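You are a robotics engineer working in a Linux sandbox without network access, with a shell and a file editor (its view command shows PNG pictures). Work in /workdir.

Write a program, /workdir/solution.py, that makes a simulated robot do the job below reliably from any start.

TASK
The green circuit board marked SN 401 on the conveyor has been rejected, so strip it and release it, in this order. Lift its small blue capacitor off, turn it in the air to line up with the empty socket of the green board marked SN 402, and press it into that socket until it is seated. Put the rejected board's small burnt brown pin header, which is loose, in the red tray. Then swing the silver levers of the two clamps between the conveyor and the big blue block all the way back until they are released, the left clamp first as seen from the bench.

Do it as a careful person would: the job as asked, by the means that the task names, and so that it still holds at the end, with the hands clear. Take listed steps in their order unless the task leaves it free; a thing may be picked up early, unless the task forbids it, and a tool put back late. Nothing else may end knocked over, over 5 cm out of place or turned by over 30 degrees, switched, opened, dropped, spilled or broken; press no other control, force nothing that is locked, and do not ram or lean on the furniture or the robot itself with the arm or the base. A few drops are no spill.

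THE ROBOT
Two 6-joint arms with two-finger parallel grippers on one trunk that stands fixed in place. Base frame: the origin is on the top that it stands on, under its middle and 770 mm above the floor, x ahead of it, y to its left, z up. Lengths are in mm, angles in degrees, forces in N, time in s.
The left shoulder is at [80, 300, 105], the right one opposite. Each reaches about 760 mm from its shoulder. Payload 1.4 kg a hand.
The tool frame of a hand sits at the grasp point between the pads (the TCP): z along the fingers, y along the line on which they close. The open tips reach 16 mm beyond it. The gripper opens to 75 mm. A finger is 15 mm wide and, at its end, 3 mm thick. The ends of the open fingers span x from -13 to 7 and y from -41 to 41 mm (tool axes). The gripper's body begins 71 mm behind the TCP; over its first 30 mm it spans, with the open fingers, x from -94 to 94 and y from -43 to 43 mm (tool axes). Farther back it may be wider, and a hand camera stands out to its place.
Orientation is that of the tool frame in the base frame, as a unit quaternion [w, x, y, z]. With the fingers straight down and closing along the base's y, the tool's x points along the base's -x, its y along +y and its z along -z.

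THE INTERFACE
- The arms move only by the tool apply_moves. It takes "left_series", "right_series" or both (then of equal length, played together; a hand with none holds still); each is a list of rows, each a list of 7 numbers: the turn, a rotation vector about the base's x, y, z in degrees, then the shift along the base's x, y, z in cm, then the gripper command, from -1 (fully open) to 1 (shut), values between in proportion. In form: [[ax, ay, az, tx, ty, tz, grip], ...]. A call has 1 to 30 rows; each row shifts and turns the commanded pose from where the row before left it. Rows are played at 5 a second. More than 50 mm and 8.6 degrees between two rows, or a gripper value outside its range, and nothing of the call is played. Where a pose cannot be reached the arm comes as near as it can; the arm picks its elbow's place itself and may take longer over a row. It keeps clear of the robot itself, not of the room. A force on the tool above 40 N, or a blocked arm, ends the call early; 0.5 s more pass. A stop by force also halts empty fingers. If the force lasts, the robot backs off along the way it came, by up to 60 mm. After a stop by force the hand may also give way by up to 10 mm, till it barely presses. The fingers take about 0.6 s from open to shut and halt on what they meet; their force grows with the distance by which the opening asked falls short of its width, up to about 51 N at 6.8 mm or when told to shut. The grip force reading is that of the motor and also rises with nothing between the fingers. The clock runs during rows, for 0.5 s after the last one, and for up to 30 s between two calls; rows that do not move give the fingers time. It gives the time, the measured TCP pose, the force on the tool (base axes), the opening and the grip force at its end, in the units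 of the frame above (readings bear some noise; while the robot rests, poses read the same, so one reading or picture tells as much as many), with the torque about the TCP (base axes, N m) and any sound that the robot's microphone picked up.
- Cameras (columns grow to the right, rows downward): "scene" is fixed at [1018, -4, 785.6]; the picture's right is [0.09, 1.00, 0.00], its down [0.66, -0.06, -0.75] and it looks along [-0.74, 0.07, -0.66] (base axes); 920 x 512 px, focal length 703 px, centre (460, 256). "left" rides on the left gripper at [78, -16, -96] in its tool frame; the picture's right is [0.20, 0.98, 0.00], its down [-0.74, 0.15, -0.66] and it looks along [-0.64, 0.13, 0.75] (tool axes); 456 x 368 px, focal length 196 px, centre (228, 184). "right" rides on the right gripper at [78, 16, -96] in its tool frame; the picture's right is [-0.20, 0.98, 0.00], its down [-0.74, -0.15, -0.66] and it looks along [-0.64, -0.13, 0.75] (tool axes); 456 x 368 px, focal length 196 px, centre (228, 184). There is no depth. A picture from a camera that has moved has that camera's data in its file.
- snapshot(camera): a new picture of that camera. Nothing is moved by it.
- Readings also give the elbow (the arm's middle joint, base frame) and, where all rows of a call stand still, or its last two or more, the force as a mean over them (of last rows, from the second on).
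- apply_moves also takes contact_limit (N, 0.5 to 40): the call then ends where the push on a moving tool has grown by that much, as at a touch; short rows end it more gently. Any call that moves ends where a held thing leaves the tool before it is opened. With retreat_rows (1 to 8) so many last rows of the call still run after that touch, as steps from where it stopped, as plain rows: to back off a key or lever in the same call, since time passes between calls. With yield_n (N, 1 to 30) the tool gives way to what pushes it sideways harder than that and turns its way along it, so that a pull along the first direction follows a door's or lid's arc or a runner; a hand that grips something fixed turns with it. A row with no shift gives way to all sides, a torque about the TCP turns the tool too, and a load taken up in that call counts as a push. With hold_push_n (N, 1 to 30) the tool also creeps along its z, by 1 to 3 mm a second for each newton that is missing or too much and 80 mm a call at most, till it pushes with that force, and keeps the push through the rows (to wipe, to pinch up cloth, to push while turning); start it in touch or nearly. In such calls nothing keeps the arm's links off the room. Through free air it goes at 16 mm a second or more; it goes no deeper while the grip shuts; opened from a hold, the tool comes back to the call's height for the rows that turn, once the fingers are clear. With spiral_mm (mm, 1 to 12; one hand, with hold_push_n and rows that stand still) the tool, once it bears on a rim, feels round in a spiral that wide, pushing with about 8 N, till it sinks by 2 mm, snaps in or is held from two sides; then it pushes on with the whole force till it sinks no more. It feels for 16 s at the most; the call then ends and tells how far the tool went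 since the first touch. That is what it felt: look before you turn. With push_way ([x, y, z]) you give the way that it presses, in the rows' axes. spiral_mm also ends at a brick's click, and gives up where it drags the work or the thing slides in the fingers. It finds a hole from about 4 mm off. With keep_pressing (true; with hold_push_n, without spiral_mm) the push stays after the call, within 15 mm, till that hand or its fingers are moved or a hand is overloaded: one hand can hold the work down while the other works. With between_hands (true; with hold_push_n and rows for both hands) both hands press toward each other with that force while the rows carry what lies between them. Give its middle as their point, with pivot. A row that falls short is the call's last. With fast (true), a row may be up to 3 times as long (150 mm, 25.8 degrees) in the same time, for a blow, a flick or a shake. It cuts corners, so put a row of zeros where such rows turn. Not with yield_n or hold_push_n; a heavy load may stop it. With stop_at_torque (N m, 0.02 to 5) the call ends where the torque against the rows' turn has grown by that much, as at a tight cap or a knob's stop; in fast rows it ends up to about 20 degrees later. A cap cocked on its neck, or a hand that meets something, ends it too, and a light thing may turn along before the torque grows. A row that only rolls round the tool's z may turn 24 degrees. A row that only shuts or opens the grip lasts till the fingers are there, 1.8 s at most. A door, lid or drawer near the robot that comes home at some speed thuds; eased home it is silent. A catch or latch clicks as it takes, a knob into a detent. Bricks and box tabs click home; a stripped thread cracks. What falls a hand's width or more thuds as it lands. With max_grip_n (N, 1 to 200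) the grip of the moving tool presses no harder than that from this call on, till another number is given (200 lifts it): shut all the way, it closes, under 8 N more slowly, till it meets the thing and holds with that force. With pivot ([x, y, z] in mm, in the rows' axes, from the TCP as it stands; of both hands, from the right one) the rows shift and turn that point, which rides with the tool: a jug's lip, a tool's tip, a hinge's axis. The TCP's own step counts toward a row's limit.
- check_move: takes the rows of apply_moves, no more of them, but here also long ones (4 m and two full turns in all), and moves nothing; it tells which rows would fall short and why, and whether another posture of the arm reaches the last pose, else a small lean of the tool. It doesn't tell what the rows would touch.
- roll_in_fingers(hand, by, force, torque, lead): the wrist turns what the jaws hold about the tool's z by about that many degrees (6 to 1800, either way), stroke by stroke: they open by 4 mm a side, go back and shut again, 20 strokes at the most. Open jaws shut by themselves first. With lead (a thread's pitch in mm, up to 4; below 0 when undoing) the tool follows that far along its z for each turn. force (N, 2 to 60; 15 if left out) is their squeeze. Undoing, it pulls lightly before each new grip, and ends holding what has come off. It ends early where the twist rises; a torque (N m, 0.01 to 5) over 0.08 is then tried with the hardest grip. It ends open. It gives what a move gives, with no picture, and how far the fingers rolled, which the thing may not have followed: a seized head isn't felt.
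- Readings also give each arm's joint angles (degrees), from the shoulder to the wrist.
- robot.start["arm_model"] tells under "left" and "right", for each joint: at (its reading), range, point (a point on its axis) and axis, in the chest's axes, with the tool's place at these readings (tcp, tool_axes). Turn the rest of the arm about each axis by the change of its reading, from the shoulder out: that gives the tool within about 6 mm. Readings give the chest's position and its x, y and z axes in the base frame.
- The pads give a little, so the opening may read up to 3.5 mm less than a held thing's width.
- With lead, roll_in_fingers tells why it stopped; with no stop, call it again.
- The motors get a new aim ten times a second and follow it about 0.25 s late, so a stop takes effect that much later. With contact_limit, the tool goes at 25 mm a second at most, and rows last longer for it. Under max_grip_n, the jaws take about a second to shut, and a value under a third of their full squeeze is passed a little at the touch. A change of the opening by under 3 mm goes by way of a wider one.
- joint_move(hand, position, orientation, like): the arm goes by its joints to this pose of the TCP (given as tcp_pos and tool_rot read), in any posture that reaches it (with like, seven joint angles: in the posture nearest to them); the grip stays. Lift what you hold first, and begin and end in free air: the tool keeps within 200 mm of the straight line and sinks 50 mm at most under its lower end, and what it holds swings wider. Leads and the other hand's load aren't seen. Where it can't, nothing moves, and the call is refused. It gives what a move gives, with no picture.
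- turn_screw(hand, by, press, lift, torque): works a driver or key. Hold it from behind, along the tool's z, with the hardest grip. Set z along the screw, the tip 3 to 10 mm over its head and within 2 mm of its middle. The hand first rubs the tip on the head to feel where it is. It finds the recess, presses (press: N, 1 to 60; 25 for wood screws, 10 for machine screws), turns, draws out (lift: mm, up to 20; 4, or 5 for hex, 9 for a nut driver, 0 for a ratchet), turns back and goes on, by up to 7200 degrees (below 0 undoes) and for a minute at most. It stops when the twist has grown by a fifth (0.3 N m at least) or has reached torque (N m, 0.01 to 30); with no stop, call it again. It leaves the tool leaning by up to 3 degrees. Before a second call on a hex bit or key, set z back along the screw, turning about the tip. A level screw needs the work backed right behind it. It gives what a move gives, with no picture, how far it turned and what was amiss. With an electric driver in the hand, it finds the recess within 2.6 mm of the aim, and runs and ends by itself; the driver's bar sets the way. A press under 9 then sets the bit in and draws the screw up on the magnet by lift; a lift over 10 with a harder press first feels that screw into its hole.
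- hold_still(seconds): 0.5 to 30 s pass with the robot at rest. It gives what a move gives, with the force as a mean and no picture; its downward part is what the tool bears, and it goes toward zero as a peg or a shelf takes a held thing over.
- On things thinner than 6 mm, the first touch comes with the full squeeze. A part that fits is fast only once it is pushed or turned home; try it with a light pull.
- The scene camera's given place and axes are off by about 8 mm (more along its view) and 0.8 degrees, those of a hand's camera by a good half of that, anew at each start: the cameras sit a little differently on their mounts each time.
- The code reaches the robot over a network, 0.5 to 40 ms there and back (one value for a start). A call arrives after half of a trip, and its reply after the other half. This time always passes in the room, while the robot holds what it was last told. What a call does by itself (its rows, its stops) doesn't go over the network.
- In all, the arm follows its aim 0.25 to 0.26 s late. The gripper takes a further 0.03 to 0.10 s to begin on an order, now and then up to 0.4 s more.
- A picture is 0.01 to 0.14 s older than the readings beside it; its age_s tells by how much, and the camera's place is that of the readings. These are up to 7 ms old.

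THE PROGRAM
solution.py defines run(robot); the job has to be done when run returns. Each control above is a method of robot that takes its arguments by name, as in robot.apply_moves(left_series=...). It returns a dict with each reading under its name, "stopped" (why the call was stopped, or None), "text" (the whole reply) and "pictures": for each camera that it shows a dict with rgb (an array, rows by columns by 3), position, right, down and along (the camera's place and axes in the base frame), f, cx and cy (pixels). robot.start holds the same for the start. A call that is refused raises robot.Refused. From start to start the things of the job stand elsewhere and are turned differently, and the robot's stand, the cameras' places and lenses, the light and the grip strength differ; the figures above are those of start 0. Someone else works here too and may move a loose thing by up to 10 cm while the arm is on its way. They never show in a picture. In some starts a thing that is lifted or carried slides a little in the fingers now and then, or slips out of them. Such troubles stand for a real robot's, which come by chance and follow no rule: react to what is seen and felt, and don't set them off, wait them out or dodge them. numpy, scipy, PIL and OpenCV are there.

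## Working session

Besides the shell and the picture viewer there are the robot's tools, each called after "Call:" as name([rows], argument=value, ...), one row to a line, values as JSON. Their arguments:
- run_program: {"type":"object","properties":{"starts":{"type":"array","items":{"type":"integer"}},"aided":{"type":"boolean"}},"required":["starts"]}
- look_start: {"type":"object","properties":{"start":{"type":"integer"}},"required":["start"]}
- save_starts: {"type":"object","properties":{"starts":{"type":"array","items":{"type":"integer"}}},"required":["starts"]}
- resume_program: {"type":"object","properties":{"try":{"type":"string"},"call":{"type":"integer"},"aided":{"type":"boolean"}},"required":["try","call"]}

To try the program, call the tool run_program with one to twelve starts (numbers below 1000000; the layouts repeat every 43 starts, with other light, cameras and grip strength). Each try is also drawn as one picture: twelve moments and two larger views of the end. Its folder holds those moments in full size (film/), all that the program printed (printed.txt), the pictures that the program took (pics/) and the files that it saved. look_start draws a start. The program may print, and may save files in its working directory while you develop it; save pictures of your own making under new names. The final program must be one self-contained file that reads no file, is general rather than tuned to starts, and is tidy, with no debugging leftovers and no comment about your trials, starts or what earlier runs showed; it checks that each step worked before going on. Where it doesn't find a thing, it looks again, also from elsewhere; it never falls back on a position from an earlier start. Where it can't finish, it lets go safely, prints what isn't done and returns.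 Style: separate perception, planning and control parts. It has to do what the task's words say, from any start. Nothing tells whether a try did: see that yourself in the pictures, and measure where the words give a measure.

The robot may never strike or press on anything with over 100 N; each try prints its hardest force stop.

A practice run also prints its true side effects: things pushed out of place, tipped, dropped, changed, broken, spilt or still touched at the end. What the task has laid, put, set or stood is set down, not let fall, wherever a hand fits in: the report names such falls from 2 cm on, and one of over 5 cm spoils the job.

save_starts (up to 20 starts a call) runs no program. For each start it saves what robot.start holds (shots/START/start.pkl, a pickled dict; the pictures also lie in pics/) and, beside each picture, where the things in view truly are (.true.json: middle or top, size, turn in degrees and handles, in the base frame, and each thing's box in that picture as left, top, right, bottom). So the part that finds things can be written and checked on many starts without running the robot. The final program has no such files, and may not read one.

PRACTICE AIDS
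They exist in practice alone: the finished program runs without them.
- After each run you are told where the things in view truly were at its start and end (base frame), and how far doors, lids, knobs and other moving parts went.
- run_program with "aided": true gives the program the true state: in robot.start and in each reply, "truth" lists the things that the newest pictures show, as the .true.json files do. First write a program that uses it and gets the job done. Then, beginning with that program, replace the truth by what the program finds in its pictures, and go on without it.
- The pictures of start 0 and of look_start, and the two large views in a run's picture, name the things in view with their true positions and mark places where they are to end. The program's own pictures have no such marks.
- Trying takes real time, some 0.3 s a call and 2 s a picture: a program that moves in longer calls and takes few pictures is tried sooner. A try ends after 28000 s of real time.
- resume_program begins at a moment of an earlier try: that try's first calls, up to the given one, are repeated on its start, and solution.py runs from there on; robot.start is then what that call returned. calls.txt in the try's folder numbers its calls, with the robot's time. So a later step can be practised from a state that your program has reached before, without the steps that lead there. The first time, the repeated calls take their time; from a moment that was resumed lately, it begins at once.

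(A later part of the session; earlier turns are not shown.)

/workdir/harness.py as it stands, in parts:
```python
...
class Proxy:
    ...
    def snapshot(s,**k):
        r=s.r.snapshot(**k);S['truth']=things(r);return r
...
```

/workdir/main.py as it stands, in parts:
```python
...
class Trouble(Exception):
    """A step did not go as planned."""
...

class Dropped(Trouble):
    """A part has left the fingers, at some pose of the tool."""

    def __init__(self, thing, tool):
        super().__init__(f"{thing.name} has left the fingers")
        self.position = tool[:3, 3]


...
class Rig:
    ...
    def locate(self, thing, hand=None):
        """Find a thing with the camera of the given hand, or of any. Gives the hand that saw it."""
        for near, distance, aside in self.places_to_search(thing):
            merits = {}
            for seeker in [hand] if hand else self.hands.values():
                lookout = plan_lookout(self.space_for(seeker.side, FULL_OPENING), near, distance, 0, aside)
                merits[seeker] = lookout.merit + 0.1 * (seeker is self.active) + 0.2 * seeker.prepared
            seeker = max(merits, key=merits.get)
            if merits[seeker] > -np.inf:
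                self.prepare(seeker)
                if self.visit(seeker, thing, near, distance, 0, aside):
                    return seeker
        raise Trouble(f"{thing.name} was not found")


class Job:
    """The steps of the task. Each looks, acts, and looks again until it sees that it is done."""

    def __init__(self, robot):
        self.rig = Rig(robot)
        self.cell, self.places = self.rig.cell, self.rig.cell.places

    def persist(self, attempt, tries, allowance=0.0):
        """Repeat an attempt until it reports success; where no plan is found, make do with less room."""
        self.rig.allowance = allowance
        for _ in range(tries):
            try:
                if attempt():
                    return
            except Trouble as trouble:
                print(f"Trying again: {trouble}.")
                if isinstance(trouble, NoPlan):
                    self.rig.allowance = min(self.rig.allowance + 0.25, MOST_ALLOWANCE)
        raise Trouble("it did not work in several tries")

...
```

```bash
cd /workdir && cat src/m_plans.py; cat harness.py dev_solution.py
```

```text
FEASIBLE, MOST_ALLOWANCE = 0.3, 0.8
Grasp = namedtuple("Grasp", "tool width cost")
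Lookout = namedtuple("Lookout", "tool merit")


def best_of(ease, costs):
    """The index of the feasible choice whose ease most outweighs its cost, or None."""
    if len(ease) == 0 or ease.max() < FEASIBLE:
        return None
    return int(np.argmax(np.where(ease < FEASIBLE, -np.inf, ease - costs)))


def approach(tools):
    """For one or more tool poses: hovering behind and above, close above, and the pose itself."""
    series = np.stack([tools] * 3, -3)
    series[..., 0, :2, 3] -= 40 * tools[..., :2, 2]
    series[..., :2, 2, 3] += [40, 16]
    return series


def plan_lookout(space, target, distance, lean=0.0, aside=0.0):
    """A tool pose from which the hand's camera sees a place, at about a wanted distance and lean."""
    outward = bearing(target - space.chain.foot)
    choices = np.array(list(itertools.product(range(0, 71, 5), range(-60, 61, 20), (0.75, 1, 1.25, 1.5, 1.8))))
    tools = np.array([pose(target, tool_axes(outward + swing, tilt)) @ pose([-25, 0, -distance * scale])
                      for tilt, swing, scale in choices])
    costs = np.abs(choices - [lean, aside, 1]) @ [1 / 150, 1 / 200, 0.4]
    costs += np.maximum(choices[:, 0] - 45, 0) / 50
    ease = space.ease(tools[:, None], 40, False) - 0.3
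    best = best_of(ease, costs)
    return Lookout(None, -np.inf) if best is None else Lookout(tools[best], ease[best] - costs[best])


def grasps_for(thing, roll):
    """Ways to take a small part from above, in its levelled frame: across its width or length, at any lean."""
    length, width, _ = np.ptp(apply(rolled(roll), thing.corners), axis=0)
    if thing is HEADER:
        floor, side_cost, end_cost = -3.0, 0.3, 0.0
    elif roll:
        floor, side_cost, end_cost = -3.5, 0.5, 0.0
    else:
        floor, side_cost, end_cost = -1.0, 0.0, 0.25
    grasps = []
    for heading, tilt in itertools.product(range(0, 360, 90), range(-40 if roll else -10, 67, 2)):
        axes = tool_axes(heading, tilt)
        pad, lowest = axes @ [1, 0, 9], min((axes @ [x, 0, 16])[2] for x in (-5, 7))
        span, cost = (length, end_cost) if heading % 180 else (width, side_cost)
        grasps.append(Grasp(pose([-pad[0], -pad[1], floor - lowest], axes), span, cost + abs(tilt - 20) / 120))
    return grasps


def opening_for(width):
    return min(width + 10 + 0.7 * width, FULL_OPENING)


def free_spots(cell):
    """Places on the bench where a small part can be set down and taken again."""
    spots = np.array([(x, y, 0) for x in range(150, 400, 35) for y in range(-315, 316, 35)], float)
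    free = apply(inverse(cell.station), spots)[:, 0] < BENCH_EDGE - 45
    for thing in (SPARE, TRAY):
        beyond = np.abs(apply(inverse(cell.places[thing]), spots)[:, :2]) - thing.parts[0].high[:2]
        free &= beyond.max(1) > 50
    return spots[free]


def resting(thing, roll, pitch=0.0):
    """A part's pose when it is rolled and pitched by some angles and touches the level zero."""
    lean = pose(rotation=turn([0, pitch, 0])) @ rolled(roll)
    return raised(lean, 0.3 - apply(lean, thing.corners)[:, 2].min())


def righting_targets(cell, origin):
    """Poses on the bench from which a toppled capacitor comes to rest a quarter turn nearer to upright."""
    roll = roll_of(origin)
    turns = [(sign * angle, (90 - angle) / 50) for angle in (90, 78, 66)
             for sign in ((1, -1) if abs(roll) == 180 else (-np.sign(roll),))]
    spots = sorted(free_spots(cell), key=lambda spot: np.linalg.norm(spot - origin[:3, 3]))[:40:2]
    targets, costs = [], []
    for (rank, spot), yaw, (angle, cost) in itertools.product(enumerate(spots), range(0, 360, 30), turns):
        targets.append(flat_pose(spot, yaw) @ resting(CAPACITOR, roll + angle))
        costs.append(rank / 100 + cost)
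    return np.reshape(targets, (-1, 4, 4)), np.array(costs)


def targets_for(thing, cell, origin):
    """The poses in which a small part may be left next, and what each costs."""
    if roll_of(origin):
        return righting_targets(cell, origin)
    if thing is CAPACITOR:
        choices = list(itertools.product((0, 180), (0, -3, 3)))
        targets = [cell.places[SPARE] @ SEAT @ pose(rotation=turn([0, 0, yaw]) @ turn([0, pitch, 0]))
                   for yaw, pitch in choices]
        return np.array(targets), np.array([abs(pitch) / 8 for _, pitch in choices])
    choices = list(itertools.product((-45, 0, 45), (-20, 0, 20), range(0, 360, 30), (0, -25, 25)))
    stances = {roll: resting(thing, roll) for roll in (0, -25, 25)}
    targets = [cell.places[TRAY] @ flat_pose([x, y, TRAY_FLOOR + 6], yaw) @ stances[roll]
               for x, y, yaw, roll in choices]
    costs = [abs(x) / 250 + abs(y) / 120 + abs(roll) / 200 for x, y, _, roll in choices]
    return np.array(targets), np.array(costs)


def plan_placing(space, held, targets, costs):
    """At which target to leave a held part, and how easy that is; None if none can be reached."""
    tools = targets @ inverse(held)
    ease = space.ease(approach(tools))
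    best = best_of(ease, costs + np.degrees(np.arccos(-tools[:, 2, 2])) / 200)
    return (None, 0.0) if best is None else (best, max(ease[best] - costs[best] / 2, FEASIBLE))


def entry_way(seat, end, side):
    """The poses, in the frame of SN 402, by which the capacitor enters the socket one corner first.

    It hovers aslant, comes closer, dips that corner in well clear of the walls, slides it into the
    socket's corner, sinks to the floor, and is levelled there.
    """
    corner = np.array([25 * end, 9.5 * side, 0])
    aslant = pose(corner, turn([-15 * side, 6 * end, 0])) @ pose(-corner) @ levelled(seat)
    stages = [(-5, -2.5, 26), (-5, -2.5, 11), (-5, -2.5, 3.3), (4, 3.5, 3.3), (4.5, 4.5, 0.5), (5, 5, -1.5)]
    return np.array([pose(np.multiply(stage, [end, side, 1])) @ stance
                     for stage, stance in zip(stages, [aslant] * 5 + [seat])])


def plan_entry(space, board, seat, held):
    """The way into the socket that is easiest for the arm, or None."""
    ways = np.array([entry_way(seat, end, side) for end, side in itertools.product((-1, 1), repeat=2)])
    tools = board @ ways[:, :4] @ inverse(held)
    best = best_of(space.ease(tools) + FEASIBLE, np.degrees(np.arccos(-tools[:, 0, 2, 2])) / 200)
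    return None if best is None else ways[best]


def stops_for(thing, cell, origin):
    """The poses on the bench in which a part may wait for a new grasp, and what each costs.

    It is best set down level and already lined up with its target.
    """
    home, roll = cell.places[SPARE if thing is CAPACITOR else TRAY], roll_of(origin)
    leans = [(resting(thing, roll + across, along), abs(across) / 50 + abs(along) / 25)
             for across, along in ((0, 0), (0, 9), (0, -9), (15, 0), (-15, 0))]
    choices = list(itertools.product(free_spots(cell), range(0, 360, 30), leans))
    stops = [flat_pose(spot, yaw_of(home) + angle) @ stance for spot, angle, (stance, _) in choices]
    costs = [abs(wrap(angle, 180)) / 100 + np.linalg.norm(spot - home[:3, 3]) / 1500 + cost
             for spot, angle, (_, cost) in choices]
    return np.reshape(stops, (-1, 4, 4)), np.array(costs)


def plan_picks(space_for, sides, thing, cell, destinations):
    """The grasps that lift a part and let the same hand leave it at one of some destinations.

    They are given as (merit, side, grasp), the best first.
    """
    place = cell.places[thing]
    targets, costs = destinations(thing, cell, place)
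    grasps, picks = grasps_for(thing, roll_of(place)), []
    for side, width in itertools.product(sides, {grasp.width for grasp in grasps}):
        space = space_for(side, opening_for(width), thing)
        fitting = [grasp for grasp in grasps if grasp.width == width]
        eases = space.ease(approach(levelled(place) @ np.array([grasp.tool for grasp in fitting])))
        for ease, grasp in sorted(zip(eases, fitting), key=lambda pair: pair[1].cost - pair[0]):
            if ease < FEASIBLE or (picks and ease - grasp.cost < max(pick[0] for pick in picks) + 0.03):
                continue
            held = inverse(levelled(place) @ grasp.tool) @ place
            ease = min(ease, plan_placing(space, held, targets, costs)[1])
            if ease >= FEASIBLE:
                picks.append((ease - grasp.cost, side, grasp))
    return sorted(picks, key=lambda pick: -pick[0])


def plan_stopover(space_for, side, load, cell):
    """A pose on the bench that the holding hand reaches, at best one from which a hand reaches the target."""
    thing, held, width, origin, _ = load
    stops, costs = stops_for(thing, cell, origin)
    ease = space_for(side, opening_for(width), thing).ease(approach(stops @ inverse(held)))
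    trial, best, best_merit = copy.copy(cell), None, -np.inf
    for index in [index for index in np.argsort(costs - ease) if ease[index] >= FEASIBLE][:40]:
        if best_merit > min(0.7, ease[index] - costs[index]):
            break
        trial.places = {**cell.places, thing: levelled(stops[index]) @ rolled(roll_of(origin))}
        onward = plan_picks(space_for, SIDES, thing, trial, targets_for)
        merit = min(ease[index] - costs[index], onward[0][0] if onward else -2)
        if merit > best_merit:
            best, best_merit = stops[index], merit
    return best


def plan_press(space, top):
    """A pose in which the shut fingers bear on a point, under the wrist so that it does not give."""
    outward = bearing(top - space.chain.foot)
    choices = list(itertools.product((10, 20, 0), range(-90, 91, 30)))
    tools = np.array([pose(top, tool_axes(outward + swing, tilt)) @ pose([-5, 0, -16])
                      for tilt, swing in choices])
    costs = np.array([abs(tilt - 10) / 40 + abs(swing) / 400 for tilt, swing in choices])
    best = best_of(space.ease(approach(tools)), costs)
    return None if best is None else tools[best]


ROD_THICKNESS, LEVER_OPENING = 7.0, 20.0


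def lever_grip(lever, heading, tilt):
    """The tool pose that holds a lever's rod flat between the pads."""
    rod, along = lever[:3, :3] @ ROD, tool_axes(heading, tilt)[:, 2]
    across = unit(np.cross(rod, along))
    axes = np.c_[np.cross(across, along), across, along]
    return pose(lever[:3, 3] + 20.5 * rod, axes) @ pose([-1, 0, -8])


def lever_approach(grip):
    return np.array([raised(grip @ pose([0, 0, -back]), up) for back, up in ((60, 25), (25, 10), (0, 0))])


def pull_direction(cell, clamp):
    """The way in which a lever's end comes up against its stop."""
    return unit(np.cross(cell.lever(clamp, 0)[:3, :3] @ ROD, [0, 0, 1]))


Swing = namedtuple("Swing", "side headings tilt")


def swing_grips(swing, cell, clamp, angles):
    """The tool poses that take a lever through some angles."""
    headings = np.interp(angles, (0, CLAMPED), swing.headings)
    return [lever_grip(cell.lever(clamp, angle), heading, swing.tilt)
            for angle, heading in zip(angles, headings)]


def swing_ease(space_for, cell, clamp, swings):
    """How easily one hand makes each of some swings: from its approach to its last pull and its way back."""
    angles = np.linspace(cell.swings[clamp], 0, 5)
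    grips = np.array([swing_grips(swing, cell, clamp, angles) for swing in swings])

    def ease(series, opening, angle):
        space = space_for(swings[0].side, opening, clamp, [(CLAMP_ARM, cell.lever(clamp, angle))])
        return space.ease(np.array(series))

    stages = [ease(grips[:, k, None], ROD_THICKNESS, angle) for k, angle in enumerate(angles)]
    stages += [ease(list(map(lever_approach, grips[:, k])), LEVER_OPENING, angles[k]) for k in (0, -1)]
    stages += [ease(pose(18 * pull_direction(cell, clamp)) @ grips[:, -1:], ROD_THICKNESS, 0)]
    return np.min(stages, 0)


def plan_swing(space_for, cell, clamp, favoured):
    """The hand, and its lean and headings, that swing a lever all the way back most easily."""
    choices = list(itertools.product((-15, 0, 15, 30), (-15, 0, 15), range(40, 85, 2)))
    swings, eases, costs = [], [], []
    for side in SIDES:
        outward = bearing(cell.lever(clamp)[:3, 3] - space_for(side, 0).chain.foot)
        own = [Swing(side, (outward + last, outward + first), tilt) for first, last, tilt in choices]
        swings += own
        eases += list(swing_ease(space_for, cell, clamp, own))
        costs += [(abs(first) + abs(last)) / 300 + tilt / 100 - 0.3 * (side == favoured)
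                  for first, last, tilt in choices]
    best = best_of(np.array(eases), np.array(costs))
    return None if best is None else swings[best]
"""dev only: wraps main.py, logs views/truth/events"""
import sys,os,pickle,time,functools,traceback
sys.path.insert(0,'/workdir')
import numpy as np
import main as M
np.set_printoptions(precision=1,suppress=True,linewidth=200)
LOG=[];EV=open('events.txt','w');S=dict(t=0,truth=None,job=None,depth=0)
def ev(*a): print('%5.1f'%S['t'],' '*S['depth'],*a,file=EV,flush=True)
def things(r):
    t=r.get('truth')
    if t is None: return None
    return t['things'] if isinstance(t,dict) else t
import json
DROP=json.load(open('/workdir/drops.json')).get(os.getcwd().split('start')[-1],[])
_ji=M.Job.__init__
def ji(s,r): _ji(s,r);S['job']=s
M.Job.__init__=ji
class Proxy:
    def __init__(s,r): s.r=r;s.start=r.start;s.Refused=r.Refused
    def apply_moves(s,**k):
        r=s.r.apply_moves(**k);S['t']=r.get('time',S['t'])
        h=S['job'] and S['job'].rig.active
        if DROP and h and h.load and h.load.thing.name.endswith(DROP[0]) and eval(DROP[1],dict(p=np.array(r[h.side+'_tcp_pos']),np=np)):
            DROP.clear();ev('EMULATED SLIP');key=h.side+'_series'
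            s.r.apply_moves(**{key:[[0]*6+[-1]]});r=s.r.apply_moves(**{key:[[0]*6+[1]]*5})
        for key in r:
            if 'sound' in key and r[key]: ev('SOUND',r[key])
            if 'reach' in key or 'clear' in key: ev('NOTE',key,r[key])
        if r['stopped']: ev('STOP',r['stopped'])
        return r
    def snapshot(s,**k):
        r=s.r.snapshot(**k);S['truth']=things(r);return r
def short(a):
    if isinstance(a,M.Hand): return a.side[0]
    if isinstance(a,M.Thing): return a.name.split()[-1]
    if isinstance(a,M.Grasp): return 'w%.0f t%.0f'%(a.width,np.degrees(np.arccos(-a.tool[2,2])))
    if isinstance(a,M.Swing): return '%s t%d %s'%(a.side,a.tilt,np.array(a.headings))
    if isinstance(a,np.ndarray) and a.shape==(4,4): return '%s/%.1f'%(a[:3,3],M.yaw_of(a))
    if isinstance(a,M.Fit): return 'fit %.2f n%d %s'%(a.support,a.count,short(a.pose) if a.pose is not None else None)
    if isinstance(a,M.View): return 'v%s'%getattr(a,'n','')
    if isinstance(a,list): return ','.join(short(x) for x in a)
    if callable(a): return ''
    return str(a)
def trace(cls,name,before=True,after=None):
    f=getattr(cls,name)
    @functools.wraps(f)
    def g(s,*a,**k):
        if before: ev(name,*[short(x) for x in a])
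        S['depth']+=before
        try: r=f(s,*a,**k)
        except M.Trouble as t:
            if not getattr(t,'told',0): ev('TROUBLE',t);t.told=1
            raise
        finally: S['depth']-=before
        if after: after(s,r,*a)
        return r
    setattr(cls,name,g)
for n in 'pick deliver stop_over set_down insert press release swing_lever withdraw'.split(): trace(M.Job,n)
trace(M.Job,'measure_seat',True,lambda s,r,*a:ev('seat rise %.1f'%r))
trace(M.Job,'let_go',False,lambda s,r,h:ev('let go',short(h.tool)))
trace(M.Job,'watch_load',False,lambda s,r,h,v,b:ev('held',short(S['held']),M.turn_of(h.load.held)))
trace(M.Job,'load_heights',False,lambda s,r,h:ev('ENDS',r,'lag',(h.tool-h.goal)[:3,3],h.force,true('blue capacitor'),true('board SN 402 socket')))
def true(n): return [(t.get('centre') or t.get('top'),t.get('yaw'),t.get('tilt')) for t in S['truth'] or [] if t['name']==n]
for n in 'locate prepare'.split(): trace(M.Rig,n)
trace(M.Rig,'overview',False,lambda s,r,*a:ev('overview',*[short(t)+short(s.cell.places[t]) for t in r]))
def seen(s,r,h,t,*a):
    ev('observe',short(t),'v%d'%(len(LOG)-1),short(s.cell.places[t]) if r else 'NOT SEEN');LOG[-1]['places']={k.name.split()[-1]:v for k,v in s.cell.places.items()}
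trace(M.Rig,'observe',False,seen)
trace(M.Rig,'register',False,lambda s,r,h,v,b,*a:ev('  reg',short(b),r and '%.2f n%d'%(S['fit'].support,S['fit'].count),h.errors))
def lev(s,r,v,c,*a):
    ev('lever',c,short(v),r,'%.2f n%d'%(S['lev'].support,S['lev'].count),'%.1f'%s.swings[c],np.subtract(s.pivots[c],M.PIVOTS[c]),[t.get('now') for t in S['truth'] or [] if t['name']==c+' swing clamp']);LOG[-1]['places']={k.name.split()[-1]:v for k,v in s.places.items()}
trace(M.Cell,'read_lever',False,lev);trace(M.Cell,'read_swing',False,lev)
trace(M.Hand,'settle',False,lambda s,r,t,*a:ev('settled',(s.tool-t)[:3,3]))
trace(M.Hand,'set_opening',False,lambda s,r,o:o==0 and ev('shut',s.opening))
def nudged(s,r,d,*a):
    if abs(d[2])>1.4 and not d[0]: ev('nudge %.1f'%d[2],(s.tool-s.goal)[:3,3],s.tool[:3,3],s.force)
    elif abs(d[2]+.4)<.1 and s.load: ev('slide',d[:2],'lag',(s.tool-s.goal)[:3,3],s.force)
    elif abs(np.linalg.norm(d)-3)<1e-6: ev('pull %.0f N lag %.1f'%(-s.force@d/3,(s.goal-s.tool)[:3,3]@d/3))
trace(M.Hand,'nudge',False,nudged)
def keep(name,key,cond=lambda *a:True):
    f=getattr(M,name)
    def g(*a,**k):
        r=f(*a,**k)
        if cond(*a): S[key]=r
        return r
    setattr(M,name,g)
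keep('fit_held','held');keep('find_lever','lev');keep('fit_model','fit',lambda v,p,*a:p is M.BOARD);keep('search_board','fit')
ff=M.fit_fingers
def fit_fingers(*a): r=ff(*a);ev('mount',short(r));return r
M.fit_fingers=fit_fingers
def log(v,**k):
    v.n=len(LOG);LOG.append(dict(view=v,truth=S['truth'],t=S['t'],**k))
trace(M.Hand,'look',False,lambda s,v:log(v,hand=s,side=s.side,opening=s.opening,mount=s.mount,load=s.load and (s.load.thing.name,s.load.held)))
trace(M.Rig,'scene_view',False,lambda s,v:log(v,side='scene'))
def run(robot):
    t=time.process_time()
    try: M.run(Proxy(robot))
    except Exception: print(traceback.format_exc()[-900:])
    finally:
        for e in LOG: e.pop('hand',0);e['view'].rgb=np.clip(e['view'].rgb,0,255).astype(np.uint8)
        pickle.dump(LOG,open('log.pkl','wb'));print('sim %.0fs cpu %.0fs views %d'%(S['t'],time.process_time()-t,len(LOG)))
import sys
sys.path.insert(0,'/workdir')
from harness import run
```

```bash
cd /workdir && cat > solution.py <<'E'
def run(robot):
    s = robot.start
    print({k: s[k] for k in s if k.startswith('left_') and 'joint' not in k}, s.get('stopped'))
    print(s['text'][:500])
    for cam in ('left', 'scene'):
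        r = robot.snapshot(camera=cam)
        t = r.get('truth')
        t = t['things'] if isinstance(t, dict) else t
        print(cam, [x for x in t or [] if 'burnt' in x['name']])
E
```

```text
(no output)
```

Call:
resume_program(try="038_start54", call=78, aided=true)

```text
start 54: the program ran to its end; ended at 158 s after 2 calls; force stops 0; side effects: header is still touched; picture: runs/039_start54/film.png
truly, at the start (base frame, mm): blue capacitor middle [574.0, 24.0, 174.0], turned -48.0 degrees; board SN 402 socket top [113.0, 80.0, 2.0], turned -90.0 degrees; burnt pin header middle [545.0, 24.0, 162.0], turned -90.0 degrees; reject tray middle [241.0, -204.0, 16.0], turned -93.0 degrees; left swing clamp middle [644.0, 87.0, 199.0], turned to 58.0 degrees (shut 0.0, open 58.0); right swing clamp middle [644.0, -41.0, 198.0], turned to 58.0 degrees (shut 0.0, open 58.0); board carrier middle [574.0, -476.0, 156.0], turned -90.0 degrees; left clamp piston middle [618.0, 92.0, 169.0], slid to 1.6 (shut 0.0, open 4.0); board carrier middle [574.0, 559.0, 156.0], turned -90.0 degrees; circuit board middle [574.0, 24.0, 159.0], turned -90.0 degrees; board carrier middle [574.0, 24.0, 156.0], turned -90.0 degrees; circuit board middle [113.0, 80.0, 4.0], turned -90.0 degrees; tester lid middle [200.0, 660.0, 94.0], turned to -0.0 degrees (shut 0.0, open 100.0); test button middle [48.0, 565.0, 65.0], slid to -0.0 (shut 0.0, open 3.0)
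truly, at the end (base frame, mm): blue capacitor middle [116.0, 77.0, 13.0], turned -90.0 degrees; board SN 402 socket top [117.0, 77.0, 2.0], turned -89.0 degrees; burnt pin header middle [544.0, 25.0, 162.0], turned -102.0 degrees; reject tray middle [241.0, -204.0, 16.0], turned -93.0 degrees; left swing clamp middle [644.0, 87.0, 199.0], turned to 58.0 degrees (shut 0.0, open 58.0); right swing clamp middle [644.0, -41.0, 198.0], turned to 58.0 degrees (shut 0.0, open 58.0); circuit board middle [574.0, 25.0, 159.0], turned -90.0 degrees; board carrier middle [574.0, 24.0, 156.0], turned -90.0 degrees; right clamp piston middle [618.0, -35.0, 169.0], slid to 1.6 (shut 0.0, open 4.0); left clamp piston middle [618.0, 92.0, 169.0], slid to 1.6 (shut 0.0, open 4.0); reverse button middle [245.0, -620.0, 60.0], slid to -0.0 (shut 0.0, open 3.0); stop button middle [245.0, -680.0, 60.0], slid to -0.0 (shut 0.0, open 3.0); forward button middle [245.0, -740.0, 60.0], slid to -0.0 (shut 0.0, open 3.0); measure button middle [7.0, -690.0, 41.0], slid to -0.0 (shut 0.0, open 3.0); emergency stop switch middle [265.0, -840.0, 79.0], slid to 0.0 (shut 0.0, open 8.0)
truly, parts that move: left swing clamp turns from 0 (shut) to 58 (open) degrees: 58 at the start, 58 to 58 on the way, 58 at the end; right swing clamp turns from 0 (shut) to 58 (open) degrees: 58 at the start, 58 to 58 on the way, 58 at the end; left clamp piston slides from 0 (shut) to 4 (open) mm: 1.6 at the start, 1.6 to 1.6 on the way, 1.6 at the end; tester lid turns from 0 (shut) to 100 (open) degrees: -0 at the start, -0 to -0 on the way, -0 at the end; test button slides from 0 (shut) to 3 (open) mm: -0 at the start, -0 to -0 on the way, -0 at the end; right clamp piston slides from 0 (shut) to 4 (open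) mm: 1.6 at the start, 1.6 to 1.6 on the way, 1.6 at the end; reverse button slides from 0 (shut) to 3 (open) mm: -0 at the start, -0 to -0 on the way, -0 at the end; stop button slides from 0 (shut) to 3 (open) mm: -0 at the start, -0 to -0 on the way, -0 at the end
{'left_tcp_pos': [547.3, 34.9, 160.5], 'left_tool_rot': [0.351, 0.036, 0.935, -0.044], 'left_ft_force': [3.5, -3.0, 2.3], 'left_mean force': [3.24, -2.08, 1.71], 'left_torque': [0.02, -0.05, -0.02], 'left_gripper_width': 16.8, 'left_gripper_force': 51.6, 'left_elbow': [223.0, 201.9, 307.1]} None
time: 158.0
left_tcp_pos: [547.3, 34.9, 160.5]
left_tool_rot: [0.351, 0.036, 0.935, -0.044]
left_ft_force: [3.5, -3.0, 2.3]
left_mean force: [3.24, -2.08, 1.71]
left_torque: [0.02, -0.05, -0.02]
left_gripper_width: 16.8
left_gripper_force: 51.6
left_joint angles: [31.1, 40.2, 0.0, 48.7, 51.8, 104.2, 21.7]
left_elbow: [223.0, 201.9, 307.1]
right_tcp_pos: [187.2, -567.3, 255.6]
right_tool_rot: [0.321, 0.496, 0.78, -0.205]
right_ft_force: [-0.2, 0.3, -0.4]
right_mean force: [0.01, 0.33, -0.05]
righ
left [{'name': 'burnt pin header', 'centre': [544.0, 25.0, 162.0], 'size': [18.0, 10.0, 11.0], 'yaw': -102.0, 'tilt': 1, 'foot_top_z': [157.0, 168.0]}]
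scene [{'name': 'burnt pin header', 'centre': [544.0, 25.0, 162.0], 'size': [18.0, 10.0, 11.0], 'yaw': -102.0, 'tilt': 1, 'foot_top_z': [157.0, 168.0]}]
```

Call:
resume_program(try="038_start54", call=79, aided=true)

```text
start 54: the program ran to its end; ended at 160 s after 2 calls; force stops 0; side effects: header is still touched; picture: runs/040_start54/film.png
truly, at the start (base frame, mm): blue capacitor middle [574.0, 24.0, 174.0], turned -48.0 degrees; board SN 402 socket top [113.0, 80.0, 2.0], turned -90.0 degrees; burnt pin header middle [545.0, 24.0, 162.0], turned -90.0 degrees; reject tray middle [241.0, -204.0, 16.0], turned -93.0 degrees; left swing clamp middle [644.0, 87.0, 199.0], turned to 58.0 degrees (shut 0.0, open 58.0); right swing clamp middle [644.0, -41.0, 198.0], turned to 58.0 degrees (shut 0.0, open 58.0); board carrier middle [574.0, -476.0, 156.0], turned -90.0 degrees; left clamp piston middle [618.0, 92.0, 169.0], slid to 1.6 (shut 0.0, open 4.0); board carrier middle [574.0, 559.0, 156.0], turned -90.0 degrees; circuit board middle [574.0, 24.0, 159.0], turned -90.0 degrees; board carrier middle [574.0, 24.0, 156.0], turned -90.0 degrees; circuit board middle [113.0, 80.0, 4.0], turned -90.0 degrees; tester lid middle [200.0, 660.0, 94.0], turned to -0.0 degrees (shut 0.0, open 100.0); test button middle [48.0, 565.0, 65.0], slid to -0.0 (shut 0.0, open 3.0)
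truly, at the end (base frame, mm): blue capacitor middle [116.0, 77.0, 13.0], turned -90.0 degrees; board SN 402 socket top [117.0, 77.0, 2.0], turned -89.0 degrees; burnt pin header middle [517.0, 30.0, 201.0], turned -102.0 degrees; reject tray middle [241.0, -204.0, 16.0], turned -93.0 degrees; left swing clamp middle [644.0, 87.0, 199.0], turned to 58.0 degrees (shut 0.0, open 58.0); right swing clamp middle [644.0, -41.0, 198.0], turned to 58.0 degrees (shut 0.0, open 58.0); circuit board middle [574.0, 25.0, 159.0], turned -90.0 degrees; board carrier middle [574.0, 24.0, 156.0], turned -90.0 degrees; left clamp piston middle [618.0, 92.0, 169.0], slid to 1.6 (shut 0.0, open 4.0); right clamp piston middle [618.0, -35.0, 169.0], slid to 1.6 (shut 0.0, open 4.0); reverse button middle [245.0, -620.0, 60.0], slid to -0.0 (shut 0.0, open 3.0); stop button middle [245.0, -680.0, 60.0], slid to -0.0 (shut 0.0, open 3.0); forward button middle [245.0, -740.0, 60.0], slid to -0.0 (shut 0.0, open 3.0); measure button middle [7.0, -690.0, 41.0], slid to -0.0 (shut 0.0, open 3.0); emergency stop switch middle [265.0, -840.0, 79.0], slid to 0.0 (shut 0.0, open 8.0)
truly, parts that move: left swing clamp turns from 0 (shut) to 58 (open) degrees: 58 at the start, 58 to 58 on the way, 58 at the end; right swing clamp turns from 0 (shut) to 58 (open) degrees: 58 at the start, 58 to 58 on the way, 58 at the end; left clamp piston slides from 0 (shut) to 4 (open) mm: 1.6 at the start, 1.6 to 1.6 on the way, 1.6 at the end; tester lid turns from 0 (shut) to 100 (open) degrees: -0 at the start, -0 to -0 on the way, -0 at the end; test button slides from 0 (shut) to 3 (open) mm: -0 at the start, -0 to -0 on the way, -0 at the end; right clamp piston slides from 0 (shut) to 4 (open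) mm: 1.6 at the start, 1.6 to 1.6 on the way, 1.6 at the end; reverse button slides from 0 (shut) to 3 (open) mm: -0 at the start, -0 to -0 on the way, -0 at the end; stop button slides from 0 (shut) to 3 (open) mm: -0 at the start, -0 to -0 on the way, -0 at the end
{'left_tcp_pos': [520.2, 37.8, 199.5], 'left_tool_rot': [0.352, 0.04, 0.934, -0.047], 'left_ft_force': [-0.2, -0.1, -0.9], 'left_torque': [-0.04, -0.01, -0.03], 'left_gripper_width': 17.0, 'left_gripper_force': 51.3, 'left_elbow': [205.7, 206.9, 320.2]} None
time: 160.3
left_tcp_pos: [520.2, 37.8, 199.5]
left_tool_rot: [0.352, 0.04, 0.934, -0.047]
left_ft_force: [-0.2, -0.1, -0.9]
left_torque: [-0.04, -0.01, -0.03]
left_gripper_width: 17.0
left_gripper_force: 51.3
left_joint angles: [32.5, 35.5, 0.0, 47.2, 57.9, 104.7, 22.4]
left_elbow: [205.7, 206.9, 320.2]
right_tcp_pos: [187.1, -567.4, 255.6]
right_tool_rot: [0.321, 0.496, 0.781, -0.205]
right_ft_force: [-0.8, 0.0, -0.2]
right_torque: [0.01, 0.02, 0.0]
right_gripper_width: 75.0
right_gripper_forc
left [{'name': 'burnt pin header', 'centre': [517.0, 30.0, 201.0], 'size': [18.0, 10.0, 11.0], 'yaw': -102.0, 'tilt': 1, 'foot_top_z': [196.0, 207.0]}]
scene [{'name': 'burnt pin header', 'centre': [517.0, 30.0, 201.0], 'size': [18.0, 10.0, 11.0], 'yaw': -102.0, 'tilt': 1, 'foot_top_z': [196.0, 207.0]}]
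```

Call:
resume_program(try="038_start54", call=80, aided=true)

```text
start 54: the program ran to its end; ended at 163 s after 2 calls; force stops 0; side effects: header is still touched; picture: runs/041_start54/film.png
truly, at the start (base frame, mm): blue capacitor middle [574.0, 24.0, 174.0], turned -48.0 degrees; board SN 402 socket top [113.0, 80.0, 2.0], turned -90.0 degrees; burnt pin header middle [545.0, 24.0, 162.0], turned -90.0 degrees; reject tray middle [241.0, -204.0, 16.0], turned -93.0 degrees; left swing clamp middle [644.0, 87.0, 199.0], turned to 58.0 degrees (shut 0.0, open 58.0); right swing clamp middle [644.0, -41.0, 198.0], turned to 58.0 degrees (shut 0.0, open 58.0); board carrier middle [574.0, -476.0, 156.0], turned -90.0 degrees; left clamp piston middle [618.0, 92.0, 169.0], slid to 1.6 (shut 0.0, open 4.0); board carrier middle [574.0, 559.0, 156.0], turned -90.0 degrees; circuit board middle [574.0, 24.0, 159.0], turned -90.0 degrees; board carrier middle [574.0, 24.0, 156.0], turned -90.0 degrees; circuit board middle [113.0, 80.0, 4.0], turned -90.0 degrees; tester lid middle [200.0, 660.0, 94.0], turned to -0.0 degrees (shut 0.0, open 100.0); test button middle [48.0, 565.0, 65.0], slid to -0.0 (shut 0.0, open 3.0)
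truly, at the end (base frame, mm): blue capacitor middle [116.0, 77.0, 13.0], turned -90.0 degrees; board SN 402 socket top [117.0, 77.0, 2.0], turned -89.0 degrees; burnt pin header middle [462.0, 56.0, 243.0], turned -103.0 degrees; reject tray middle [241.0, -204.0, 16.0], turned -93.0 degrees; left swing clamp middle [644.0, 87.0, 199.0], turned to 58.0 degrees (shut 0.0, open 58.0); right swing clamp middle [644.0, -41.0, 198.0], turned to 58.0 degrees (shut 0.0, open 58.0); circuit board middle [574.0, 25.0, 159.0], turned -90.0 degrees; board carrier middle [574.0, 24.0, 156.0], turned -90.0 degrees; left clamp piston middle [618.0, 92.0, 169.0], slid to 1.6 (shut 0.0, open 4.0); reverse button middle [245.0, -620.0, 60.0], slid to -0.0 (shut 0.0, open 3.0); stop button middle [245.0, -680.0, 60.0], slid to -0.0 (shut 0.0, open 3.0); forward button middle [245.0, -740.0, 60.0], slid to -0.0 (shut 0.0, open 3.0); measure button middle [7.0, -690.0, 41.0], slid to -0.0 (shut 0.0, open 3.0); emergency stop switch middle [265.0, -840.0, 79.0], slid to 0.0 (shut 0.0, open 8.0); board carrier middle [574.0, -476.0, 156.0], turned -90.0 degrees; circuit board middle [117.0, 77.0, 4.0], turned -89.0 degrees
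truly, parts that move: left swing clamp turns from 0 (shut) to 58 (open) degrees: 58 at the start, 58 to 58 on the way, 58 at the end; right swing clamp turns from 0 (shut) to 58 (open) degrees: 58 at the start, 58 to 58 on the way, 58 at the end; left clamp piston slides from 0 (shut) to 4 (open) mm: 1.6 at the start, 1.6 to 1.6 on the way, 1.6 at the end; tester lid turns from 0 (shut) to 100 (open) degrees: -0 at the start, -0 to -0 on the way, -0 at the end; test button slides from 0 (shut) to 3 (open) mm: -0 at the start, -0 to -0 on the way, -0 at the end; right clamp piston slides from 0 (shut) to 4 (open) mm: 1.6 at the start, 1.6 to 1.6 on the way, 1.6 at the end; reverse button slides from 0 (shut) to 3 (open) mm: -0 at the start, -0 to -0 on the way, -0 at the end; stop button slides from 0 (shut) to 3 (open) mm: -0 at the start, -0 to -0 on the way, -0 at the end
{'left_tcp_pos': [465.0, 66.1, 242.8], 'left_tool_rot': [0.331, 0.209, 0.911, -0.127], 'left_ft_force': [3.0, -2.8, 3.1], 'left_torque': [-0.01, 0.02, 0.04], 'left_gripper_width': 17.8, 'left_gripper_force': 51.3, 'left_elbow': [156.7, 247.9, 353.2]} None
time: 162.7
left_tcp_pos: [465.0, 66.1, 242.8]
left_tool_rot: [0.331, 0.209, 0.911, -0.127]
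left_ft_force: [3.0, -2.8, 3.1]
left_torque: [-0.01, 0.02, 0.04]
left_gripper_width: 17.8
left_gripper_force: 51.3
left_joint angles: [28.3, 19.9, 0.0, 60.9, 57.8, 86.2, 3.9]
left_elbow: [156.7, 247.9, 353.2]
right_tcp_pos: [187.1, -567.4, 255.6]
right_tool_rot: [0.321, 0.496, 0.781, -0.205]
right_ft_force: [-0.8, 0.0, -0.1]
right_torque: [0.01, 0.01, 0.0]
right_gripper_width: 75.0
right_gripper_force: 0.
left [{'name': 'burnt pin header', 'centre': [462.0, 56.0, 243.0], 'size': [18.0, 10.0, 11.0], 'yaw': -103.0, 'tilt': 5, 'foot_top_z': [237.0, 249.0]}]
scene [{'name': 'burnt pin header', 'centre': [462.0, 56.0, 243.0], 'size': [18.0, 10.0, 11.0], 'yaw': -103.0, 'tilt': 5, 'foot_top_z': [237.0, 249.0]}]
```

```bash
cd /workdir && for d in runs/03[2-5]_*; do if [ -f $d/events.txt ] && grep -q "left the fingers" $d/events.txt; then echo "== $d"; grep -n -B4 -A3 "left the fingers" $d/events.txt | cut -c1-150 | grep -v " reg "; fi; done | head -90
```

```text
== runs/032_start10
65-136.3   observe 402 v27 [211.3 253.    1.4]/-87.6
66-136.3   held fit 0.83 n62 [ 7.2  1.  17.6]/-179.7 [   0.2 -147.1   -0.3]
67-136.3   insert r [-0.  0. 11.]/180.0
68:138.2    TROUBLE the capacitor has left the fingers
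69-138.2  locate capacitor
70-138.2   prepare l
71-139.6   STOP stopped in row 1 (right hand): the held thing left the tool; the commanded pose is now the measured one
== runs/033_start22
19- 39.4   observe capacitor v7 [523.2  72.9 174.3]/132.0
20- 44.4  deliver l
21- 48.8   STOP stopped in row 17 (left hand): the held thing left the tool; the commanded pose is now the measured one
22: 48.8   TROUBLE the capacitor has left the fingers
23- 48.8  locate capacitor
24- 48.8   prepare l
--
45-117.4   shut 48.7
47-117.4   observe capacitor v18 NOT SEEN
48-124.3   STOP stopped in row 9 (right hand): the held thing left the tool; the commanded pose is now the measured one
49:124.3   TROUBLE the capacitor has left the fingers
50-124.3  locate capacitor
51-124.3   prepare r
== runs/034_start36
75-142.3   settled [ 1.5 -0.2  1.3]
76-143.2   shut 17.5
77-145.6  deliver l
78-149.7   STOP stopped in row 17 (left hand): the held thing left the tool; the commanded pose is now the measured one
79:149.7   TROUBLE the burnt pin header has left the fingers
80-149.7  locate header
81-149.7   prepare l
== runs/034_start37
22- 66.0   observe 402 v8 [276.4 119.2   1.5]/-98.5
23- 66.0   held fit 0.87 n77 [ 4.4  0.  14.2]/-0.1 [170.1  -0.1 -58.8]
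24- 66.0   insert l [ 0.  0. 11.]/180.0
25: 70.2    TROUBLE the capacitor has left the fingers
26- 70.2  locate capacitor
27- 70.2   prepare l
28- 72.1   STOP stopped in row 1 (left hand): the held thing left the tool; the commanded pose is now the measured one
```

```bash
cd /workdir && cp main.py solution.py && echo "fruitless searches per earlier try:" && grep -c "was not found" runs/03[2-8]_*/printed.txt | grep -v ":0"; cat ed.py build.sh; python3 - <<'E'
import re
def sub(path, old, new):
    s = open(path).read()
    assert s.count(old) == 1, (path, old, s.count(old))
    open(path, 'w').write(s.replace(old, new))
sub('src/p_hand.py', '''class Dropped(Trouble):''', '''class NotFound(Trouble):
    """A thing did not show from any viewpoint."""


class Dropped(Trouble):''')
sub('src/q_rig.py', '''        raise Trouble(f"{thing.name} was not found")''', '''        raise NotFound(f"{thing.name} was not found")''')
sub('src/r_job.py', '''

class Job:''', '''

MOST_SEARCHES = 3


class Job:''')
sub('src/r_job.py', '''        """Repeat an attempt until it reports success; where no plan is found, make do with less room."""
        self.rig.allowance = allowance
''', '''        """Repeat an attempt until it reports success, or until several whole searches have been in vain.

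        Where no plan is found, make do with less room.
        """
        self.rig.allowance = allowance
        vain_searches = 0
''')
sub('src/r_job.py', '''                print(f"Trying again: {trouble}.")
''', '''                vain_searches += isinstance(trouble, NotFound)
                if vain_searches == MOST_SEARCHES:
                    raise
                print(f"Trying again: {trouble}.")
''')
E
sh build.sh && cp main.py solution.py && cp main.py good_5.py && diff good_4.py solution.py; python3 -c "import solution" && (python3 -m pyflakes solution.py 2>/dev/null; echo import ok)
```

```text
fruitless searches per earlier try:
runs/032_start18/printed.txt:5
runs/038_start54/printed.txt:22
"""rep(file, old, new): exact unique replacement in src"""
import glob
def rep(f,a,b):
    p=glob.glob('/workdir/src/%s_*.py'%f)[0];s=open(p).read()
    assert s.count(a)==1,(f,s.count(a),a[:60])
    open(p,'w').write(s.replace(a,b))
def between(f,a,b,new):
    p=glob.glob('/workdir/src/%s_*.py'%f)[0];s=open(p).read()
    assert s.count(a)==1,(f,s.count(a),a[:60])
    i=s.index(a);j=s.index(b,i+1) if b else len(s)
    open(p,'w').write(s[:i]+new+s[j:])
cd /workdir; cat src/*.py > main.py
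1381a1382,1385
> class NotFound(Trouble):
>     """A thing did not show from any viewpoint."""
> 
> 
1718c1722,1725
<         raise Trouble(f"{thing.name} was not found")
---
>         raise NotFound(f"{thing.name} was not found")
> 
> 
> MOST_SEARCHES = 3
1729c1736,1739
<         """Repeat an attempt until it reports success; where no plan is found, make do with less room."""
---
>         """Repeat an attempt until it reports success, or until several whole searches have been in vain.
> 
>         Where no plan is found, make do with less room.
>         """
1730a1741
>         vain_searches = 0
1735a1747,1749
>                 vain_searches += isinstance(trouble, NotFound)
>                 if vain_searches == MOST_SEARCHES:
>                     raise
import ok
```

Call:
run_program(starts=[54])

```text
start 54: the program ran to its end; ended at 302 s after 150 calls; force stops 0; side effects: none; picture: runs/042_start54/film.png
truly, at the start (base frame, mm): blue capacitor middle [574.0, 24.0, 174.0], turned -48.0 degrees; board SN 402 socket top [113.0, 80.0, 2.0], turned -90.0 degrees; burnt pin header middle [545.0, 24.0, 162.0], turned -90.0 degrees; reject tray middle [241.0, -204.0, 16.0], turned -93.0 degrees; left swing clamp middle [644.0, 87.0, 199.0], turned to 58.0 degrees (shut 0.0, open 58.0); right swing clamp middle [644.0, -41.0, 198.0], turned to 58.0 degrees (shut 0.0, open 58.0); board carrier middle [574.0, -476.0, 156.0], turned -90.0 degrees; left clamp piston middle [618.0, 92.0, 169.0], slid to 1.6 (shut 0.0, open 4.0); board carrier middle [574.0, 559.0, 156.0], turned -90.0 degrees; circuit board middle [574.0, 24.0, 159.0], turned -90.0 degrees; board carrier middle [574.0, 24.0, 156.0], turned -90.0 degrees; circuit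 board middle [113.0, 80.0, 4.0], turned -90.0 degrees; tester lid middle [200.0, 660.0, 94.0], turned to -0.0 degrees (shut 0.0, open 100.0); test button middle [48.0, 565.0, 65.0], slid to -0.0 (shut 0.0, open 3.0)
truly, at the end (base frame, mm): blue capacitor middle [117.0, 75.0, 13.0], turned -90.0 degrees; board SN 402 socket top [117.0, 75.0, 2.0], turned -89.0 degrees; burnt pin header middle [239.0, -207.0, 10.0], turned 174.0 degrees; reject tray middle [241.0, -204.0, 16.0], turned -93.0 degrees; left swing clamp middle [664.0, 101.0, 199.0], turned to 0.2 degrees (shut 0.0, open 58.0); right swing clamp middle [664.0, -27.0, 198.0], turned to -0.0 degrees (shut 0.0, open 58.0); tester lid middle [200.0, 660.0, 94.0], turned to -0.0 degrees (shut 0.0, open 100.0); reverse button middle [245.0, -620.0, 60.0], slid to -0.0 (shut 0.0, open 3.0); test button middle [48.0, 565.0, 65.0], slid to -0.0 (shut 0.0, open 3.0); stop button middle [245.0, -680.0, 60.0], slid to -0.0 (shut 0.0, open 3.0); forward button middle [245.0, -740.0, 60.0], slid to -0.0 (shut 0.0, open 3.0); tester power switch middle [45.0, 750.0, 70.0], turned to 0.0 degrees (shut 0.0, open 90.0); measure button middle [7.0, -690.0, 41.0], slid to -0.0 (shut 0.0, open 3.0); emergency stop switch middle [265.0, -840.0, 79.0], slid to 0.0 (shut 0.0, open 8.0); board tester cord middle [207.0, 886.0, 10.0]; board carrier middle [574.0, 559.0, 156.0], turned -90.0 degrees
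truly, parts that move: left swing clamp turns from 0 (shut) to 58 (open) degrees: 58 at the start, 0.2 to 58 on the way, 0.2 at the end; right swing clamp turns from 0 (shut) to 58 (open) degrees: 58 at the start, -0 to 58 on the way, -0 at the end; left clamp piston slides from 0 (shut) to 4 (open) mm: 1.6 at the start, -0 to 1.6 on the way, -0 at the end; tester lid turns from 0 (shut) to 100 (open) degrees: -0 at the start, -0 to -0 on the way, -0 at the end; test button slides from 0 (shut) to 3 (open) mm: -0 at the start, -0 to -0 on the way, -0 at the end; tester power switch turns from 0 (shut) to 90 (open) degrees: 0 at the start, 0 to 0 on the way, 0 at the end; right socket contact slides from 0 (shut) to 2 (open) mm: -0 at the start, -0 to -0 on the way, -0 at the end; main switch turns from 0 (shut) to 90 (open) degrees: 90 at the start, 90 to 90 on the way, 90 at the end
All steps are done.
```

```bash
cd /workdir && python3 - <<'E'
import solution as M, types
calls=[]
class J(M.Job):
    def __init__(s, robot): s.rig=types.SimpleNamespace(allowance=0)
    def move_capacitor(s): pass
    def move_header(s):
        def attempt():
            calls.append(1); raise M.NotFound("the burnt pin header was not found")
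        s.persist(attempt, 24)
    def withdraw(s): print('(withdraw called)')
M.Job=J
M.run(None); print('searches:', len(calls))
E
ls runs | sed 's/.*start//' | sort -nu | tr '\n' ' '
```

```text
Trying again: the burnt pin header was not found.
Trying again: the burnt pin header was not found.
Could not put the header in the red tray: the burnt pin header was not found.
Not done: put the header in the red tray; release the left clamp; release the right clamp.
(withdraw called)
searches: 3
0 1 2 3 4 5 6 7 8 9 10 11 12 13 14 15 16 17 18 19 20 21 22 23 24 25 26 27 28 29 30 31 32 33 34 35 36 37 38 39 43 53 54 61 65 70 73 76 78 79 80 82 83 84 85 86 87 88 89 90 91 92 93 94 95 101 103 104 109 
```

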